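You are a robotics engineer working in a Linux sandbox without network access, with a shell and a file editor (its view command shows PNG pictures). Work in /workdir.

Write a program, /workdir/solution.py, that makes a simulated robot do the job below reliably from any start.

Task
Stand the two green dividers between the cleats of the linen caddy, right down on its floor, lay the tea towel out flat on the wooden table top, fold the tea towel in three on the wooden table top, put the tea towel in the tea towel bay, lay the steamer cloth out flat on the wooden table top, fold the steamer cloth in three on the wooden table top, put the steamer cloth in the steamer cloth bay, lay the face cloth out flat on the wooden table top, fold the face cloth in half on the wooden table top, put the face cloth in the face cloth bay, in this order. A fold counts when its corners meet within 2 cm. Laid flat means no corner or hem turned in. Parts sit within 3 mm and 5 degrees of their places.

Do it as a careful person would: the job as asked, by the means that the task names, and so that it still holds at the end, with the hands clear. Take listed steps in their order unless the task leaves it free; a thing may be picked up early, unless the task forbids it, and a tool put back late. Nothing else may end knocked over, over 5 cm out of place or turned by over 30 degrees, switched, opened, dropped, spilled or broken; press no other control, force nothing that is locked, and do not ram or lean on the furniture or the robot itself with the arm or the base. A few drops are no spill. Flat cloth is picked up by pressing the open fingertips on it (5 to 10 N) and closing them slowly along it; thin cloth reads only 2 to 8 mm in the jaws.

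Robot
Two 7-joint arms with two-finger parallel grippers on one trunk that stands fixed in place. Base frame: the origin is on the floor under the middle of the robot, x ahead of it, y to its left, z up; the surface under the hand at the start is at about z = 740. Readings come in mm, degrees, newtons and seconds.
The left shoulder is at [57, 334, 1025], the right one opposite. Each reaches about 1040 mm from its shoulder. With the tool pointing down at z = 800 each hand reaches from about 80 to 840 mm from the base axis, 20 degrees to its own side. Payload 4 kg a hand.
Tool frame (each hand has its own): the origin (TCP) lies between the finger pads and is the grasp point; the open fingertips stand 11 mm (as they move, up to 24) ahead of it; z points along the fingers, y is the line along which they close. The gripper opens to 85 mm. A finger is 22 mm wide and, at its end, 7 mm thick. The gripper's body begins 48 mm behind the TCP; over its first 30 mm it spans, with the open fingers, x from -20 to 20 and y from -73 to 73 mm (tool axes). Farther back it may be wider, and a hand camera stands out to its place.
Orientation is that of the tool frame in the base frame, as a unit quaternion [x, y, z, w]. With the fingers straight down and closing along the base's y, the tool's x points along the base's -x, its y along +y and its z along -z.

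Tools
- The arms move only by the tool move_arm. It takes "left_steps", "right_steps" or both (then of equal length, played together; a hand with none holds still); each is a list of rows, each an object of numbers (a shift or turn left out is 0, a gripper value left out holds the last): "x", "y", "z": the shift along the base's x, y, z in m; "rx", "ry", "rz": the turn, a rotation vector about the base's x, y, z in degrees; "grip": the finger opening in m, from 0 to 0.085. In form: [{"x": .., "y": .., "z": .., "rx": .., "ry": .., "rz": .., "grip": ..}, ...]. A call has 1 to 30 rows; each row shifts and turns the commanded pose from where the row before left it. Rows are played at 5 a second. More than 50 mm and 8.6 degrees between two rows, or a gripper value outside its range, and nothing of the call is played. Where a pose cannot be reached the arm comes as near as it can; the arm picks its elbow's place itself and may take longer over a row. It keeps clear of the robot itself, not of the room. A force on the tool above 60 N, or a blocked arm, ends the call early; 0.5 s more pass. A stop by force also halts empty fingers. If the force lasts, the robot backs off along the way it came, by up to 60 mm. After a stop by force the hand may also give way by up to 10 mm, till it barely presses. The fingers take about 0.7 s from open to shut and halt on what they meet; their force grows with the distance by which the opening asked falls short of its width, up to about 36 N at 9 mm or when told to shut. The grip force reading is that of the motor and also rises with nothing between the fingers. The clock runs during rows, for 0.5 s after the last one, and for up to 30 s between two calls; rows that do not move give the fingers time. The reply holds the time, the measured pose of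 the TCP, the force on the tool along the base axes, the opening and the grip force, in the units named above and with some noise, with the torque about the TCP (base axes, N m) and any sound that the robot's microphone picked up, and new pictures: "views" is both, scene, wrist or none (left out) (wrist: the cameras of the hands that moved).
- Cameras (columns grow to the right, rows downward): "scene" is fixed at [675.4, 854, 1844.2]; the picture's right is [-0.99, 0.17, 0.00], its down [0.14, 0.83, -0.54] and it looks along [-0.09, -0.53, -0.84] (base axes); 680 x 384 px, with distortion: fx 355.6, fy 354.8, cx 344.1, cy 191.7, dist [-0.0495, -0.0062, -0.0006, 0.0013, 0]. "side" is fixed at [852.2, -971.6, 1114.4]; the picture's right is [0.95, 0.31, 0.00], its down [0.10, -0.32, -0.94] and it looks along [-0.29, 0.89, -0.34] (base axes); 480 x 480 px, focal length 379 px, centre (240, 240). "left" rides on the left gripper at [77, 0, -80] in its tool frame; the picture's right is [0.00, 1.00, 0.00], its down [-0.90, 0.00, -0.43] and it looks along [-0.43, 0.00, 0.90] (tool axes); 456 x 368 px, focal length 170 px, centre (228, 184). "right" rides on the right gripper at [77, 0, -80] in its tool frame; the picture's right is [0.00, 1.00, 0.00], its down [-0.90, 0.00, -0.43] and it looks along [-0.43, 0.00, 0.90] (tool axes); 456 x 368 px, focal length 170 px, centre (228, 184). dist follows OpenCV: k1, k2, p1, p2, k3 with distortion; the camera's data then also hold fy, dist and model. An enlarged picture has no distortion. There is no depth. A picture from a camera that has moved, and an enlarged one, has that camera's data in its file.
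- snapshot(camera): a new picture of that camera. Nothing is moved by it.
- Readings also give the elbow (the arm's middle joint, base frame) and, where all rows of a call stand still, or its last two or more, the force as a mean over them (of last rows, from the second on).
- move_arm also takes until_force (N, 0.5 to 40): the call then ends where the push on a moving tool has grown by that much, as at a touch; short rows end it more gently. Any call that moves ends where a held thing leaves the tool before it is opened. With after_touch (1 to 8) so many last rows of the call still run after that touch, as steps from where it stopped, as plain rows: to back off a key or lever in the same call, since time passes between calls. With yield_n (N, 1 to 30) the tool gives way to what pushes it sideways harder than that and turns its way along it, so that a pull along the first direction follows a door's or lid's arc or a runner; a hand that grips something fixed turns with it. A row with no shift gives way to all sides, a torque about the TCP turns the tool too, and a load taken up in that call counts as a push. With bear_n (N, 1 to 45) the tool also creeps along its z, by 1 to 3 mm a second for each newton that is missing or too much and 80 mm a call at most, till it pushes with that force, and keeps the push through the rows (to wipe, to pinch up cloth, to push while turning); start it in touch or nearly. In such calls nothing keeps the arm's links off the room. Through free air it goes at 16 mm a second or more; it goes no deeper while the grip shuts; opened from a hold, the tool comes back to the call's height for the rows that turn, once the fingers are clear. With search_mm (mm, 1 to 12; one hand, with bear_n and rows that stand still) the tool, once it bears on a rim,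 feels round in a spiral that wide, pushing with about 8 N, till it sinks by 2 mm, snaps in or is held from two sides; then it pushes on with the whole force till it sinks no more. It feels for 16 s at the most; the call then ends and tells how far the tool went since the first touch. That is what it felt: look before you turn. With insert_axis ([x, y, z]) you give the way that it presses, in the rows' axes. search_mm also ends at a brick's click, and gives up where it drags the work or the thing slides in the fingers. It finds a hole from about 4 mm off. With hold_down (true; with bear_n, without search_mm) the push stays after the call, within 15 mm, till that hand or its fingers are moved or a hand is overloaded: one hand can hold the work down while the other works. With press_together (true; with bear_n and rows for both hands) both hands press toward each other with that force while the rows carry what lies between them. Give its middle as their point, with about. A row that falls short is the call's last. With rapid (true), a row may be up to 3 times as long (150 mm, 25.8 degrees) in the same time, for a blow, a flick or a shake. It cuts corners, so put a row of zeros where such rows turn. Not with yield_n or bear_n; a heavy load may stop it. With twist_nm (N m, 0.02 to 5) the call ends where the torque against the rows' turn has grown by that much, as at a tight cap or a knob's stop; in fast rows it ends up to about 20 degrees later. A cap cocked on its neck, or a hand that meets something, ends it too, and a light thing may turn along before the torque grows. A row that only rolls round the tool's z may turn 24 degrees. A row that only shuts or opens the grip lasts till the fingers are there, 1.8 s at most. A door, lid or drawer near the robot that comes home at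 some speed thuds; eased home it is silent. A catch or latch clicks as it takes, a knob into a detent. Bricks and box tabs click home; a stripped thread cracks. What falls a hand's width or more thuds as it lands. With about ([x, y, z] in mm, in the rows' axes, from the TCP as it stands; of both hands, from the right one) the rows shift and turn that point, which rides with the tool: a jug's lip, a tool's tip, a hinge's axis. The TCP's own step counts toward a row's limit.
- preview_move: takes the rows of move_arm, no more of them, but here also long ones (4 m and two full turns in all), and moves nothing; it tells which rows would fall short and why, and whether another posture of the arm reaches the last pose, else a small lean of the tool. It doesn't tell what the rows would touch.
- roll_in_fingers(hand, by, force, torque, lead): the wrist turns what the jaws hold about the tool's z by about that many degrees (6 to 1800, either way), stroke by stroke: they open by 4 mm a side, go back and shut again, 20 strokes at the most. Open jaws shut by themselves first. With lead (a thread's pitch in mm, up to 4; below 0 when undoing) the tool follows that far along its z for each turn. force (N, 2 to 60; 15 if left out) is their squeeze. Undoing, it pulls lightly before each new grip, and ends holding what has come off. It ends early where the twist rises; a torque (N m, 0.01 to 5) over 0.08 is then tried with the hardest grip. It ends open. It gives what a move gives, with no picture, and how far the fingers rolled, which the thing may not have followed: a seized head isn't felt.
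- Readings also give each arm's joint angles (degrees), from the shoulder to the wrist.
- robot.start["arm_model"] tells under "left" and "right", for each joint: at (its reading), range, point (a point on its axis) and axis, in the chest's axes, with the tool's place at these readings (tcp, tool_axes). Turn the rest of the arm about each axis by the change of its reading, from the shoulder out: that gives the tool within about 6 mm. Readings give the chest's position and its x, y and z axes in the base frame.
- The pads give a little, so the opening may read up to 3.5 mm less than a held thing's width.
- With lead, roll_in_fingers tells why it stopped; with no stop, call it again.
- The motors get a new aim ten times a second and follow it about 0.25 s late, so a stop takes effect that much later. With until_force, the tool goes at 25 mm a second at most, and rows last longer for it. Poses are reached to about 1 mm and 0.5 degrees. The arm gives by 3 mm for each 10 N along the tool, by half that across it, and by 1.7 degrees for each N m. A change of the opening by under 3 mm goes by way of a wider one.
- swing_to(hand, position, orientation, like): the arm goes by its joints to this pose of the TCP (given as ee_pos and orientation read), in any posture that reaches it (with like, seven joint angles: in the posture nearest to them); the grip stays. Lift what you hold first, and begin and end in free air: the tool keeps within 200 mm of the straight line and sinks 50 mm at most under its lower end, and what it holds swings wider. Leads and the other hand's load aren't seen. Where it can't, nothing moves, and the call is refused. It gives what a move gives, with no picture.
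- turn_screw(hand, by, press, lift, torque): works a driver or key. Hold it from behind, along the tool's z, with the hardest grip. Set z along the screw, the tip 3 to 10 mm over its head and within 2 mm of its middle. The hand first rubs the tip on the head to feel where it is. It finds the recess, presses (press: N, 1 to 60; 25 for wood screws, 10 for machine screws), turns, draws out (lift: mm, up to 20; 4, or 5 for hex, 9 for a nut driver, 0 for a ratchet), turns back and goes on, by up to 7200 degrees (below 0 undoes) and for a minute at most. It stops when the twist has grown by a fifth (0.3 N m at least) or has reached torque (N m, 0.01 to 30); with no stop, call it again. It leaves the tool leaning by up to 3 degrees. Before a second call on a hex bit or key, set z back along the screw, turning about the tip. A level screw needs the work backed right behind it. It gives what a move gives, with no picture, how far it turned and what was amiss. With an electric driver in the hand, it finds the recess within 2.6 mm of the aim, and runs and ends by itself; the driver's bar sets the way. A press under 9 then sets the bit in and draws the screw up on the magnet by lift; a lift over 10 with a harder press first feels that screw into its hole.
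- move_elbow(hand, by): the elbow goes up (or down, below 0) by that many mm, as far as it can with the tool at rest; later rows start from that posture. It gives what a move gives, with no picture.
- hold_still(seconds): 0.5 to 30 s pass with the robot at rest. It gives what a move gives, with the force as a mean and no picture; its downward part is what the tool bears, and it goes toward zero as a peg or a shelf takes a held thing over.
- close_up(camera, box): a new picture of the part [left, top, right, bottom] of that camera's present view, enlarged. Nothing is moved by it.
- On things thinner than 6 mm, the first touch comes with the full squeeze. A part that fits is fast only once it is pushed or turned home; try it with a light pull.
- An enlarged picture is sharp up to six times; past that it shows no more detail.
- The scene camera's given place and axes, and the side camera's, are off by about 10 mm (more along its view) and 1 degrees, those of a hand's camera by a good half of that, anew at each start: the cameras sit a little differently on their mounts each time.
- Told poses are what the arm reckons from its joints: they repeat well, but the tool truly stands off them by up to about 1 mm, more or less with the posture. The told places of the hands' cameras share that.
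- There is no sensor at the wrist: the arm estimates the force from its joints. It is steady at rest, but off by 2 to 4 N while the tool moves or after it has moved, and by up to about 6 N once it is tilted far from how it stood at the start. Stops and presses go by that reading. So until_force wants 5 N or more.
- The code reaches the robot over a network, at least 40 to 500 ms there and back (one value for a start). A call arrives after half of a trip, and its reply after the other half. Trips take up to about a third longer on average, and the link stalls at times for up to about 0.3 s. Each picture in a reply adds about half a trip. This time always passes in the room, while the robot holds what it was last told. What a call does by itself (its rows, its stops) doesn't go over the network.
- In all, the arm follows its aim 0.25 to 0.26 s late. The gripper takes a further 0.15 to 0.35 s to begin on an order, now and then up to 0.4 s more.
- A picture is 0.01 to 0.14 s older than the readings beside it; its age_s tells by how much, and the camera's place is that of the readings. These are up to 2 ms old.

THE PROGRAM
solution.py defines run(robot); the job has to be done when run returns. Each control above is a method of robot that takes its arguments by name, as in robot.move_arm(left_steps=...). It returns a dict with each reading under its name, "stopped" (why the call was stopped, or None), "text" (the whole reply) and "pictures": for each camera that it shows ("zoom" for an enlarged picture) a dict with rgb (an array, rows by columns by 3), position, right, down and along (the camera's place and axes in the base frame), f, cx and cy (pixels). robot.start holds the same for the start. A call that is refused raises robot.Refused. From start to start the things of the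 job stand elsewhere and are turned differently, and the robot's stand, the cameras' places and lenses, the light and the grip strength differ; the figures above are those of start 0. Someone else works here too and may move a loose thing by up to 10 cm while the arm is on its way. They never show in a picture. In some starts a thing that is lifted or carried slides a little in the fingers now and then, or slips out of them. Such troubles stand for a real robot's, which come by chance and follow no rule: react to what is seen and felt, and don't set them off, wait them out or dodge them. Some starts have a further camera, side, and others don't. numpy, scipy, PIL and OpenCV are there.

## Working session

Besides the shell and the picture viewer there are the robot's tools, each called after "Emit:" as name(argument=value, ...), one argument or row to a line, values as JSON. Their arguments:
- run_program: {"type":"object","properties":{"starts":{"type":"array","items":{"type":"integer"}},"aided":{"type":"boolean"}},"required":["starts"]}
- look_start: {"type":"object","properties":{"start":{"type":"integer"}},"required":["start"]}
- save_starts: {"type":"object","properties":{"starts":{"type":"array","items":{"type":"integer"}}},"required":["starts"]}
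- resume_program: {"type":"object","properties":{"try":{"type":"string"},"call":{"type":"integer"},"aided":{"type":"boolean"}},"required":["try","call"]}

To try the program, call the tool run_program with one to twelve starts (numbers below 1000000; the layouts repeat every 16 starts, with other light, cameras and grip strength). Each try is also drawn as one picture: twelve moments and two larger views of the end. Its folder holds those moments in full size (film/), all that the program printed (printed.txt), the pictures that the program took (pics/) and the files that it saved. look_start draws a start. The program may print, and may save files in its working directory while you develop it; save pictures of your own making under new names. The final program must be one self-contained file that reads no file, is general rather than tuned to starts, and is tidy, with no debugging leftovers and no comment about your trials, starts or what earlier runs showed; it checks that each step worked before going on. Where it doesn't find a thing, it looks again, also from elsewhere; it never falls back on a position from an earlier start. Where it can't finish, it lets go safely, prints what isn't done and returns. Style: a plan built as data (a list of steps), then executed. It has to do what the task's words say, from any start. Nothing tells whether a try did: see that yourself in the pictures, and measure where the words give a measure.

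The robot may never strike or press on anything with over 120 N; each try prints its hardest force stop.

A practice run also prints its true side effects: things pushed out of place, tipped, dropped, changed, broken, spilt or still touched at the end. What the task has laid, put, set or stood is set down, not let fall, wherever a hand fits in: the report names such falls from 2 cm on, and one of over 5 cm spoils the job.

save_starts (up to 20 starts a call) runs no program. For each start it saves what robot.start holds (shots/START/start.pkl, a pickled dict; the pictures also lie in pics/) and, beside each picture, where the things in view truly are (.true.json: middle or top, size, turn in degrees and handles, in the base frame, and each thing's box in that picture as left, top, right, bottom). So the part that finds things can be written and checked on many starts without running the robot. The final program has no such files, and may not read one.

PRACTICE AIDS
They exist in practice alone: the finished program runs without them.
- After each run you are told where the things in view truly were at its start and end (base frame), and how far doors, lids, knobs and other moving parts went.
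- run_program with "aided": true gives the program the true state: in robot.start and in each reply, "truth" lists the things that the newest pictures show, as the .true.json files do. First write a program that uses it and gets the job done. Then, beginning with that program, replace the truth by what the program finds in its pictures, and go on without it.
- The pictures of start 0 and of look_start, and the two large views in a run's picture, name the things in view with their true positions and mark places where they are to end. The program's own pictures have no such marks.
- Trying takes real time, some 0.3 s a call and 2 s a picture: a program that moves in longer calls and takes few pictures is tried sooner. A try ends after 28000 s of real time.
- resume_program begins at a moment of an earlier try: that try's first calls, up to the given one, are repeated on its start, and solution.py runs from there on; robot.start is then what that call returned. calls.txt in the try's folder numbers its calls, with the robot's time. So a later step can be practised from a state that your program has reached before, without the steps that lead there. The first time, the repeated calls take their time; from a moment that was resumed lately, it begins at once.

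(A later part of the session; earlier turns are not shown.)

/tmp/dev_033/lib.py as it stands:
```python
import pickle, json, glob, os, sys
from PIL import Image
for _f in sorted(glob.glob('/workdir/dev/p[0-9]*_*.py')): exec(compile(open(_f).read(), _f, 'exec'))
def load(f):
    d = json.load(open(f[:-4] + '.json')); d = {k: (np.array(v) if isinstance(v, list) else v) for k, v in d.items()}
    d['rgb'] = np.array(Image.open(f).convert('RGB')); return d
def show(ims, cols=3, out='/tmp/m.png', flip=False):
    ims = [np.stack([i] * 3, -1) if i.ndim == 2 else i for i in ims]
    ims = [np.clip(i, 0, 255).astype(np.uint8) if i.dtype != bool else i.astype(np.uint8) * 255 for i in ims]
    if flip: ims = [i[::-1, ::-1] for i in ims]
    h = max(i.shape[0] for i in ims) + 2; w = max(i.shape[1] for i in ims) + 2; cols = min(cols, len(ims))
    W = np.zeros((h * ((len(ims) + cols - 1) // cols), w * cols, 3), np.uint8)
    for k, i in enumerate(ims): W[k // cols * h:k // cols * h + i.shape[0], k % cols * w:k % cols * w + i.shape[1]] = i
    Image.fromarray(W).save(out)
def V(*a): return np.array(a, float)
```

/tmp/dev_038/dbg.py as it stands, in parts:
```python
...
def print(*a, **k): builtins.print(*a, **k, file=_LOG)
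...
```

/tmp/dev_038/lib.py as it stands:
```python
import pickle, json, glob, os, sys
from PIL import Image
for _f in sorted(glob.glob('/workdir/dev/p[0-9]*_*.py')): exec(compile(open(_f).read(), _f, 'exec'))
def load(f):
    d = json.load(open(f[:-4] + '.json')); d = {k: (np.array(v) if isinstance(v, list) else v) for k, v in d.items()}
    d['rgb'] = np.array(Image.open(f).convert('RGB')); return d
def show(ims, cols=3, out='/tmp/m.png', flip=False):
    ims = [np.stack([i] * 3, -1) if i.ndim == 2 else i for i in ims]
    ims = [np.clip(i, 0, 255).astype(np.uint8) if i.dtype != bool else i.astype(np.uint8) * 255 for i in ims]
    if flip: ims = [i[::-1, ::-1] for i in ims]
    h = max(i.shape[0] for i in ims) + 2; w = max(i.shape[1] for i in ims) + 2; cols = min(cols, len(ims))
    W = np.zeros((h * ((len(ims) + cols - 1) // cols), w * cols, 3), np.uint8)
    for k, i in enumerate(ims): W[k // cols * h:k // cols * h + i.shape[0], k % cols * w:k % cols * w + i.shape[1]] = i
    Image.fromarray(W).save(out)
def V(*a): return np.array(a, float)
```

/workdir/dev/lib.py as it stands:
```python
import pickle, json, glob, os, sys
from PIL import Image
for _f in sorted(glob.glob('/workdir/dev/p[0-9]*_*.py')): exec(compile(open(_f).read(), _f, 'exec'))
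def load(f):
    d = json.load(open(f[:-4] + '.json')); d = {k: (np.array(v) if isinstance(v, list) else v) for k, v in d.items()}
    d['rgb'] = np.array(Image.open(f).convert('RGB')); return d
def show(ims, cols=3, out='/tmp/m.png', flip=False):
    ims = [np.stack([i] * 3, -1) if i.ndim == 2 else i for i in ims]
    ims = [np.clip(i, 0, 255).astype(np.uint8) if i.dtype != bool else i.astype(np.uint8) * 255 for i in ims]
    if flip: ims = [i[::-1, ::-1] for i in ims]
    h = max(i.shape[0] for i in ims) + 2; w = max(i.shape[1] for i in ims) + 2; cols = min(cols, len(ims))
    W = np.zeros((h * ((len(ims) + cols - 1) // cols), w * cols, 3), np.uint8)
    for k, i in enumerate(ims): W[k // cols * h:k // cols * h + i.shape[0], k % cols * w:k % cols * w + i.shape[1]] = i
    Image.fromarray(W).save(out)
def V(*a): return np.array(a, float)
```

```bash
cd /workdir; cat > dev/an4.py <<'E'
import pickle,collections,numpy as np
R=pickle.load(open('/tmp/R.pkl','rb'))
L=np.linalg.norm
def togo(i):
    n=0
    while i<len(R) and R[i]['id'].split(':')[0]==R[i-n]['id'].split(':')[0] and R[i]['name']==R[i-n]['name']:
        if R[i]['open']>0.85: return n
        i+=1;n+=1
    return -n
rows=[]
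for i,r in enumerate(R):
    if not r['acts'] or r['nopen'] is None or r['open']>0.82 or len(r['acts'][0][0])!=2 or r['op'] in('fold','stow'): continue
    try: fs,op,res=r['acts'][0]
    except: continue
    if min(res)<0.5 or r['id'][:3] in('017','018'): continue
    ds=[];ks=[];T=[]
    for (h,xy,inw) in fs:
        tips=np.array([t[1] for t in r['tips']]); hold=xy-inw*op; j=L(tips-hold,axis=1).argmin(); T.append(r['tips'][j])
        d=L(r['C'][:,:2]-tips[j],axis=1); ks.append(d.argmin()); ds.append(d.min())
    if max(ds)>35 and min(ds)<25: rows.append((round(L(T[0][1]-T[1][1])),r['name'],r['id'],round(max(ds)),[round(t[3]) for t in T],r['open'],r['nopen'],togo(i)))
for x in sorted(rows): print(*x)
E
python3 dev/an4.py
```

```text
199 fac 033/40:16 81 [99, 96] 0.39 0.44 6
210 tea 023/21:3 139 [127, 72] 0.57 0.66 2
216 ste 038/37:27 57 [90, 93] 0.4 0.49 2
219 fac 038/49:23 51 [96, 104] 0.65 0.65 5
219 tea 023/17:8 38 [111, 89] 0.47 0.55 -16
226 ste 033/35:22 59 [133, 108] 0.53 0.83 2
227 tea 023/30:19 61 [63, 113] 0.37 0.46 -3
228 ste 038/37:2 40 [92, 104] 0.29 0.33 4
231 fac 033/43:17 57 [117, 98] 0.46 0.89 1
231 ste 033/33:29 50 [116, 105] 0.69 0.68 -6
233 ste 023/18:25 73 [94, 81] 0.48 0.78 5
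234 fac 033/34:35 50 [88, 135] 0.49 0.56 2
237 fac 038/47:10 112 [114, 86] 0.43 0.38 23
237 ste 033/33:31 48 [106, 109] 0.7 0.72 -4
238 fac 033/38:4 88 [133, 83] 0.44 0.53 3
239 ste 033/33:33 37 [97, 131] 0.75 0.81 -2
239 tea 038/45:19 64 [117, 83] 0.41 0.41 4
241 ste 033/33:28 53 [117, 106] 0.49 0.69 -7
241 tea 023/16:25 87 [62, 146] 0.41 0.3 4
243 tea 023/17:18 112 [85, 136] 0.35 0.7 -6
243 tea 023/18:1 38 [87, 87] 0.27 0.38 9
243 tea 033/38:12 89 [97, 85] 0.23 0.55 2
244 tea 033/41:20 83 [82, 67] 0.57 0.84 2
246 ste 023/18:24 71 [82, 92] 0.35 0.48 6
246 tea 033/46:30 71 [85, 124] 0.77 0.75 -5
247 ste 038/37:28 56 [86, 111] 0.49 0.86 1
248 fac 038/56:28 43 [96, 89] 0.49 0.49 -9
249 tea 023/31:4 73 [105, 73] 0.76 0.78 2
250 ste 033/33:32 42 [90, 105] 0.72 0.75 -3
250 tea 033/46:32 63 [45, 77] 0.79 0.75 -3
251 tea 023/18:8 51 [24, 108] 0.49 0.79 2
252 ste 038/37:4 46 [90, 119] 0.4 0.56 2
252 tea 033/46:28 79 [74, 92] 0.74 0.69 -7
253 tea 033/46:26 63 [125, 79] 0.49 0.72 -9
255 ste 033/40:2 45 [92, 87] 0.62 0.84 2
256 tea 023/24:11 122 [91, 162] 0.35 0.37 -5
257 ste 033/44:31 83 [83, 107] 0.75 0.78 3
257 tea 023/31:3 88 [122, 92] 0.41 0.76 3
258 tea 033/42:14 87 [88, 119] 0.44 0.75 2
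259 ste 038/52:24 94 [84, 105] 0.66 0.74 2
260 tea 023/17:2 98 [85, 110] 0.37 0.62 -22
268 tea 033/42:6 35 [47, 85] 0.53 0.68 10
311 tea 023/31:28 66 [86, 70] 0.35 0.46 -4
357 tea 033/33:7 76 [86, 79] 0.38 0.67 2
359 tea 023/20:4 74 [86, 121] 0.37 0.39 7
369 tea 023/30:4 89 [87, 97] 0.51 0.63 -18
373 tea 038/39:11 67 [92, 91] 0.52 0.75 2
374 tea 023/19:13 113 [25, 145] 0.46 0.57 3
374 tea 023/31:25 60 [78, 91] 0.46 0.48 -7
376 tea 038/39:4 67 [92, 87] 0.46 0.58 3
379 tea 023/24:23 95 [36, 96] 0.36 0.71 -3
379 tea 023/24:8 107 [13, 126] 0.44 0.58 -8
385 tea 033/42:7 65 [88, 80] 0.68 0.6 9
390 tea 023/30:16 74 [93, 82] 0.46 0.71 -6
```

```bash
cd /workdir; S=200 H=190 python3 dev/looks.py 7 038/37:6-12,14,16,23 033/38:29-36 033/42:26-33 038/45:21-27 038/52:23-28 033/33:9-11
```

```text
(no output)
```

View /tmp/m.png

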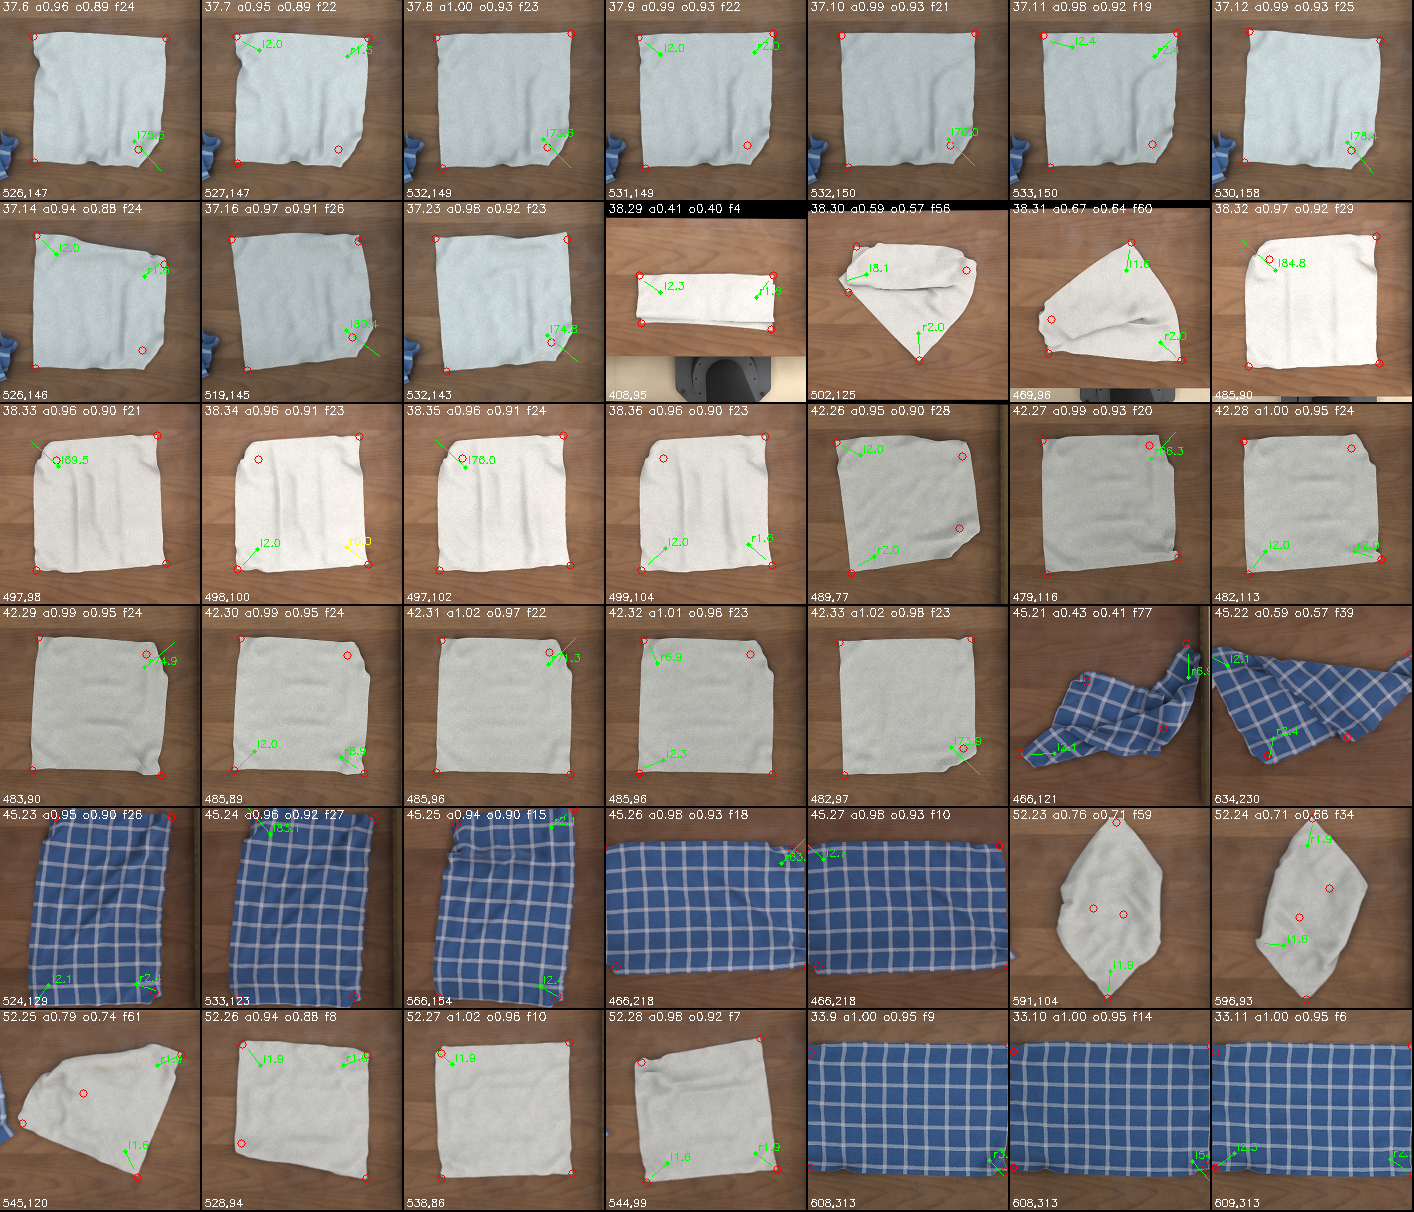

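```bash
cd /workdir; cp -r dev /tmp/dev_040; cat dev/ed.py; for r in 038 033; do for f in runs/${r}_start*/log.txt; do grep -h '^OPEN fold\|^OPEN stow' $f | awk '{printf "%s %s%s ", substr($2,1,1),$3,$4}'; echo; done; done; grep -n "TROUBLE" runs/038_start5[08]/log.txt | head -8; grep -n "o0\.[0-9]/" runs/038_start5[08]/log.txt | cut -c1-120 | head -12
```

```text
def sub(f, a, b):
    f = '/workdir/dev/' + f + '.py'; s = open(f).read(); assert s.count(a) == 1, (f, a, s.count(a)); open(f, 'w').write(s.replace(a, b))

f [5.9,3.0] s [3.3,8.1] f [5.5,5.9] s [3.3,4.1] f [5.2,4.4] s [6.3,3.3] f [7.8,7.0] s [3.0,8.5] 
f [2.4,6.9] s [2.4,10.5] 

f [7.6,2.0] s [3.6,3.6] f [6.9,6.3] s [6.3,11.6] f [4.3,6.9] s [6.3,11.6] 

f [2.4,3.5] s [8.0,4.0] f [6.4,4.5] s [3.5,2.4] f [9.6,2.4] s [2.4,3.5] 
f [5.6,6.8] f [4.4,5.6] s [6.4,6.0] 

f [5.9,5.9] s [4.9,5.9] f [6.5,5.2] s [5.9,5.6] 
f [5.2,5.6] s [3.2,4.3] f [7.1,4.8] s [9.9,4.3] 
f [7.7,6.7] s [7.7,7.0] f [7.0,7.7] 

f [5.6,6.9] s [5.9,2.6] 
f [1.9,9.7] f [1.9,9.2] f [1.9,1.9] s [2.7,10.0] 
f [7.2,7.2] s [6.8,5.6] f [7.2,7.2] s [6.8,10.4] f [2.0,2.0] 
f [6.8,6.8] s [2.4,9.7] f [6.4,4.8] s [3.5,6.8] f [2.0,2.0] f [2.0,2.0] s [5.5,4.4] 
f [6.4,6.4] s [6.8,6.8] f [3.6,4.4] s [4.8,2.9] f [1.6,7.5] 
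f [3.8,2.4] f [3.1,2.1] s [3.5,3.5] f [5.9,6.3] s [4.9,7.7] f [3.8,4.5] s [3.1,5.9] 
f [3.9,6.3] s [6.3,4.8] f [2.7,3.3] s [3.6,3.3] f [2.1,6.3] s [8.4,2.7] 
f [4.0,6.9] s [5.0,7.3] 
f [7.9,7.2] s [2.9,5.2] f [7.2,4.9] s [7.9,6.5] 
f [7.6,6.8] s [8.0,8.8] f [2.4,6.4] s [6.0,8.8] f [2.0,1.6] s [3.2,3.6] 
f [9.5,7.6] s [5.9,10.4] f [8.4,7.3] s [6.7,8.1] 
runs/038_start50/log.txt:22:TROUBLE Trouble 64 stand a divider between the far cleats the divider did not go down between the cleats
runs/038_start50/log.txt:41:TROUBLE Trouble 98 stand a divider between the far cleats the divider did not go down between the cleats
runs/038_start50/log.txt:62:TROUBLE Trouble 134 stand a divider between the far cleats the divider did not go down between the cleats
runs/038_start50/log.txt:85:TROUBLE Trouble 175 stand a divider between the far cleats the divider did not go down between the cleats
runs/038_start50/log.txt:107:TROUBLE Trouble 212 stand a divider between the far cleats the divider did not go down between the cleats
runs/038_start50/log.txt:130:TROUBLE Trouble 254 stand a divider between the far cleats the divider did not go down between the cleats
runs/038_start50/log.txt:150:TROUBLE Trouble 289 stand a divider between the far cleats the divider did not go down between the cleats
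runs/038_start50/log.txt:173:TROUBLE Trouble 332 stand a divider between the far cleats the divider did not go down between the cleats
runs/038_start50/log.txt:6:  #14 t=32.0 real=60 move_arm 7  L [542.3, 388.2, 785.9] F[-0.3, 0.6, 1.8] o0.0/25 j[-19, 44,
runs/038_start50/log.txt:7:  #15 t=34.0 real=64 move_arm 10 {'until_force': 7} L [542.5, 388.0, 764.0] F[-0.6, 2.2, 2.3]
runs/038_start50/log.txt:9:  #16 t=35.5 real=67 move_arm 4  L [541.4, 388.3, 935.7] F[-0.4, -0.7, 1.0] o0.0/25 j[-23, 32
runs/038_start50/log.txt:19:  #31 t=61.7 real=120 move_arm 14  R [510.6, -116.4, 849.6] F[-0.9, -1.2, 2.4] o0.0/34 j[27,
runs/038_start50/log.txt:169:  #198 t=329.2 real=713 move_arm 14  R [548.0, -159.6, 836.2] F[-1.5, -0.7, -0.1] o0.0/34 j
runs/038_start50/log.txt:170:  #199 t=331.1 real=718 move_arm 7 {'until_force': 10} R [548.1, -161.4, 821.2] F[-0.9, -0.
runs/038_start50/log.txt:172:  #200 t=332.2 real=720 move_arm 2  R [546.1, -159.7, 883.1] F[-1.5, -1.1, 1.4] o0.0/35 j[-
runs/038_start58/log.txt:6:  #14 t=31.2 real=48 move_arm 7  L [498.0, 339.7, 786.0] F[1.1, 1.2, -0.8] o0.0/25 j[6, 38, 1
runs/038_start58/log.txt:7:  #15 t=33.4 real=52 move_arm 11 {'until_force': 7} L [498.7, 339.4, 763.9] F[-0.6, 1.3, 0.7]
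runs/038_start58/log.txt:9:  #16 t=34.8 real=55 move_arm 4  L [497.2, 340.5, 936.0] F[1.6, 1.1, 0.0] o0.0/25 j[8, 24, 13
runs/038_start58/log.txt:21:  #33 t=62.4 real=114 move_arm 15  R [539.8, -261.2, 843.9] F[-0.7, -0.6, -1.2] o0.0/25 j[-2
runs/038_start58/log.txt:22:  #34 t=63.2 real=116 move_arm 2  R [539.7, -261.1, 844.1] F[-0.2, 1.0, -1.1] o0.0/24 j[-1, 
```

```bash
cd /workdir; for f in runs/038_start*/log.txt; do grep -A6 -h '^OPEN fold\|^OPEN stow' $f | grep '^OPEN\|^NOTE' | awk '/^OPEN/{printf "%s",substr($2,1,1)} /^NOTE/{$1="";$2="";gsub(/[ \[\]]/,"");printf "%s ",$0}'; echo; done; sed -n 17,24p runs/038_start58/log.txt | cut -c1-150; sed -n 17,23p runs/038_start50/log.txt | cut -c1-150; sed -n 1,60p dev/x14.py
```

```text
f(2.2,27),(2.2,28) s(3.3,27),(7.8,26) f(2.2,23),(2.2,26) s(3.0,28),(3.0,28) f(2.2,28),(2.2,28) s(3.0,28),(3.3,28) f(1.9,28),(1.9,11) s(2.2,27),(8.1,22) 
f(2.4,26),(2.4,26) s(2.4,25),(9.9,25) 

f(7.6,28),(2.0,30) s(2.3,31),(3.3,30) f(4.3,30),(4.3,29) s(5.0,30),(11.2,25) f(4.3,23),(4.3,30) s(5.0,30),(11.2,26) 

f(1.9,30),(1.9,30) s(7.7,27),(3.2,29) f(1.9,30),(1.9,30) s(3.5,30),(2.4,30) f(9.6,29),(1.9,30) s(1.9,30),(2.9,29) 
f(4.0,41),(4.0,40) f(4.0,41),(4.0,40) s(4.8,42),(5.2,41) 

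f(4.0,43),(4.0,44) s(4.3,43),(4.9,44) f(4.0,44),(4.0,44) s(4.3,44),(4.9,44) 
f(2.4,22),(2.4,22) s(3.2,22),(3.2,23) f(2.0,23),(2.0,23) s(9.7,22),(2.4,22) 
f(4.5,27),(3.8,30) s(7.0,28),(4.8,36) f(3.8,35),(3.8,36) 
  #28 t=54.1 real=97 move_arm 2  R [410.8, -63.5, 816.5] F[0.0, -0.2, -1.5] o23.2/0 j[33, 36, -6, 105, 5, 40, -48]
  #30 t=56.3 real=102 move_arm 6 {'until_force': 7} R [410.4, -64.8, 787.6] F[-0.4, 0.1, -1.1] o23.2/0 j[33, 38, -5, 107, 6, 35, -48]
  #31 t=57.3 real=104 move_arm 2  R [410.6, -63.2, 787.8] F[-0.7, -0.1, -1.0] o23.2/0 j[34, 38, -5, 107, 6, 35, -48]
  #32 t=58.8 real=106 move_arm 2  R [410.5, -63.4, 787.7] F[0.9, 0.1, -0.7] o12.1/32 j[33, 38, -6, 107, 5, 35, -48]
  #33 t=62.4 real=114 move_arm 15  R [539.8, -261.2, 843.9] F[-0.7, -0.6, -1.2] o0.0/25 j[-2, 30, -18, 116, 45, 21, 38]
  #34 t=63.2 real=116 move_arm 2  R [539.7, -261.1, 844.1] F[-0.2, 1.0, -1.1] o0.0/24 j[-1, 30, -18, 116, 45, 21, 38]
     STOP stopped in row 1 (right hand): the held thing left the tool; the commanded pose is now the measured one
TROUBLE Trouble 63 stand a divider between the far cleats the arm did not get there: stopped in row 1 (right hand): the held thing left the tool; the 
  #29 t=56.8 real=112 move_arm 2  R [408.5, 49.2, 788.2] F[-1.0, -0.5, 0.7] o23.0/0 j[47, 45, 0, 91, 0, 45, -44]
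  #30 t=58.6 real=115 move_arm 2  R [408.5, 49.1, 788.2] F[-0.6, -0.4, 0.9] o11.9/42 j[47, 45, 0, 90, 0, 45, -44]
  #31 t=61.7 real=120 move_arm 14  R [510.6, -116.4, 849.6] F[-0.9, -1.2, 2.4] o0.0/34 j[27, 33, -8, 105, 29, 35, 14]
     STOP stopped in row 12 (right hand): the held thing left the tool; the commanded pose is now the measured one
  #32 t=63.7 real=124 move_arm 3  R [510.2, -115.2, 919.8] F[-2.0, -0.8, 0.6] o29.9/0 j[25, 27, -11, 100, 25, 46, 20]
TROUBLE Trouble 64 stand a divider between the far cleats the divider did not go down between the cleats
stand a divider between the far cleats: the divider did not go down between the cleats
SHOTS = []
def note(b, cloth, tag, grip=None, where=None):
    robot = b.robot
    if grip:
        p = np.mean([tips_of(b.arms.measured(h)) for h in grip.fingers], 0) - 30 * UP
        SHOTS.append(robot.zoom('scene', p, 130)['pictures']['zoom']['rgb'])
        h = list(grip.fingers)[0]
        SHOTS.append(robot.snapshot(camera=h)['pictures'][h]['rgb'])
    robot.snapshot(camera='scene')
    c = np.array(robot.truth[cloth.name][0]['own_corners']).astype(int)
    say(tag, str(c.tolist()).replace(' ', ''), [round(length(c[k] - c[k - 1])) for k in range(4)], grip and [b.arms.opening(h) for h in grip.fingers] or '')
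def dump(rows=2):
    cv2.imwrite('/tmp/m.png', np.vstack([np.hstack([cv2.resize(i, (300, round(300 * i.shape[0] / i.shape[1]))) if k else cv2.resize(i, (300, 170)) for i in SHOTS[k::2]]) for k in (0, 1)])[..., ::-1])
def ends_grip(b, cloth, shape, goal, angle, floor, opening=44., out=8, tilt=4., force=7., sag=40):
    f = np.roll(shape.frame, -np.argmin(shape.sides[:2]), 0)
    ends = [(f[0] + f[1]) / 2, (f[2] + f[3]) / 2]; along = unit(ends[1] - ends[0])
    holds = [Hold(ends[0] - out * along, along), Hold(ends[1] + out * along, -along)]
    bite = Bite(opening, tilt, 0, force=force)
    middle = middle_of(holds, bite); span = length(ends[1] - ends[0]) + 2 * out - 2 * opening
    turn = wrap(angle + 90 - heading(along), 180)
    route = [Station(middle, 60, 0, span - sag), Station(middle, 130, 0, span - sag), Station(goal, 130, turn, span - sag), Station(goal, floor + 50, turn, span - sag), Station(goal, floor + 25, turn, span - sag / 4), Station(goal, floor + 9, turn, span)]
    return choose_grip(b, shape, holds, bite, [(0, route)])
def ends_test(b, cloth, **k):
    shape = find_cloth(b, cloth); note(b, cloth, 'before'); bay = bay_of(b, cloth)
    grip = ends_grip(b, cloth, shape, bay.centre, bay.angle, CADDY_FLOOR, **k)
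    grip.take(cloth, shape, 22); note(b, cloth, 'pinched', grip)
    grip.carry(grip.route[:2], 120); note(b, cloth, 'hanging', grip)
    grip.carry(grip.route[2:], 120); note(b, cloth, 'down', grip)
    for f in grip.fingers.values(): f.hold = f.hold._replace(floor=CADDY_FLOOR + 2 * cloth.thickness)
    grip.bite = grip.bite._replace(opening=26)
    grip.unpinch(cloth, grip.route[-1].turn); note(b, cloth, 'off', grip)
    s = cloth_in_bay(b, cloth); say(np.round(s.sides)); dump()
def edge_grip(b, cloth, shape, lead, inset, opening, out, tilt, force):
    e = np.argmax((shape.frame + np.roll(shape.frame, -1, 0)) @ lead); a, c = np.roll(shape.frame, -e, 0)[:2]; along = unit(c - a)
    holds = [Hold(corner + side * inset * along - out * across(along), across(along)) for corner, side in ((a, 1), (c, -1))]
    return choose_grip(b, shape, holds, Bite(opening, tilt, 0, force=force))
def bite_test(b, cloth, lead, variants):
    rows = []
    for v in variants:
        shape = find_cloth(b, cloth); note(b, cloth, 'before %s' % np.round(shape.sides))
        grip = edge_grip(b, cloth, shape, lead, *v); arms = b.arms; row = {h: [] for h in HANDS}
        def shot():
            for h in HANDS: row[h].append(cv2.resize(b.robot.close_up(camera=h, box=[168, 180, 288, 277])['pictures']['zoom']['rgb'], (170, 137)))
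        grip.hover(grip.bite.opening)
        ops = [*np.arange(grip.bite.opening, 3.9, -5.0), 0.0, 0.0]
        grip.stroke(ops[:4], 2 + 1.5 * cloth.thickness, grip.bite.force); shot()
        zs = [round(arms.measured(h).pos[2] - t.opened(ops[3]).pos[2], 1) for h, t in grip.touches.items()]
        for part in (ops[3:6], ops[5:]):
            arms.move({h: [Pose(arms.aim[h].pos + t.opened(o).pos - t.opened(part[0]).pos + (k / 50, 0, 0), None, o) for k, o in enumerate(part[1:], 1)] for h, t in grip.touches.items()}, 50, bear_n=grip.bite.force); shot()
        say(v, zs, [arms.opening(h) for h in HANDS])
        now = dict(arms.aim)
        arms.move({h: raised(p, 25) for h, p in now.items()}, 60); shot(); say([arms.opening(h) for h in HANDS])
        arms.move({h: raised(p, 3) for h, p in now.items()}, 60)
        grip.smooth_down(16 * lead)
        rows.append(np.hstack(row['left'] + row['right']))
    cv2.imwrite('/tmp/m.png', np.vstack(rows)[..., ::-1])
```

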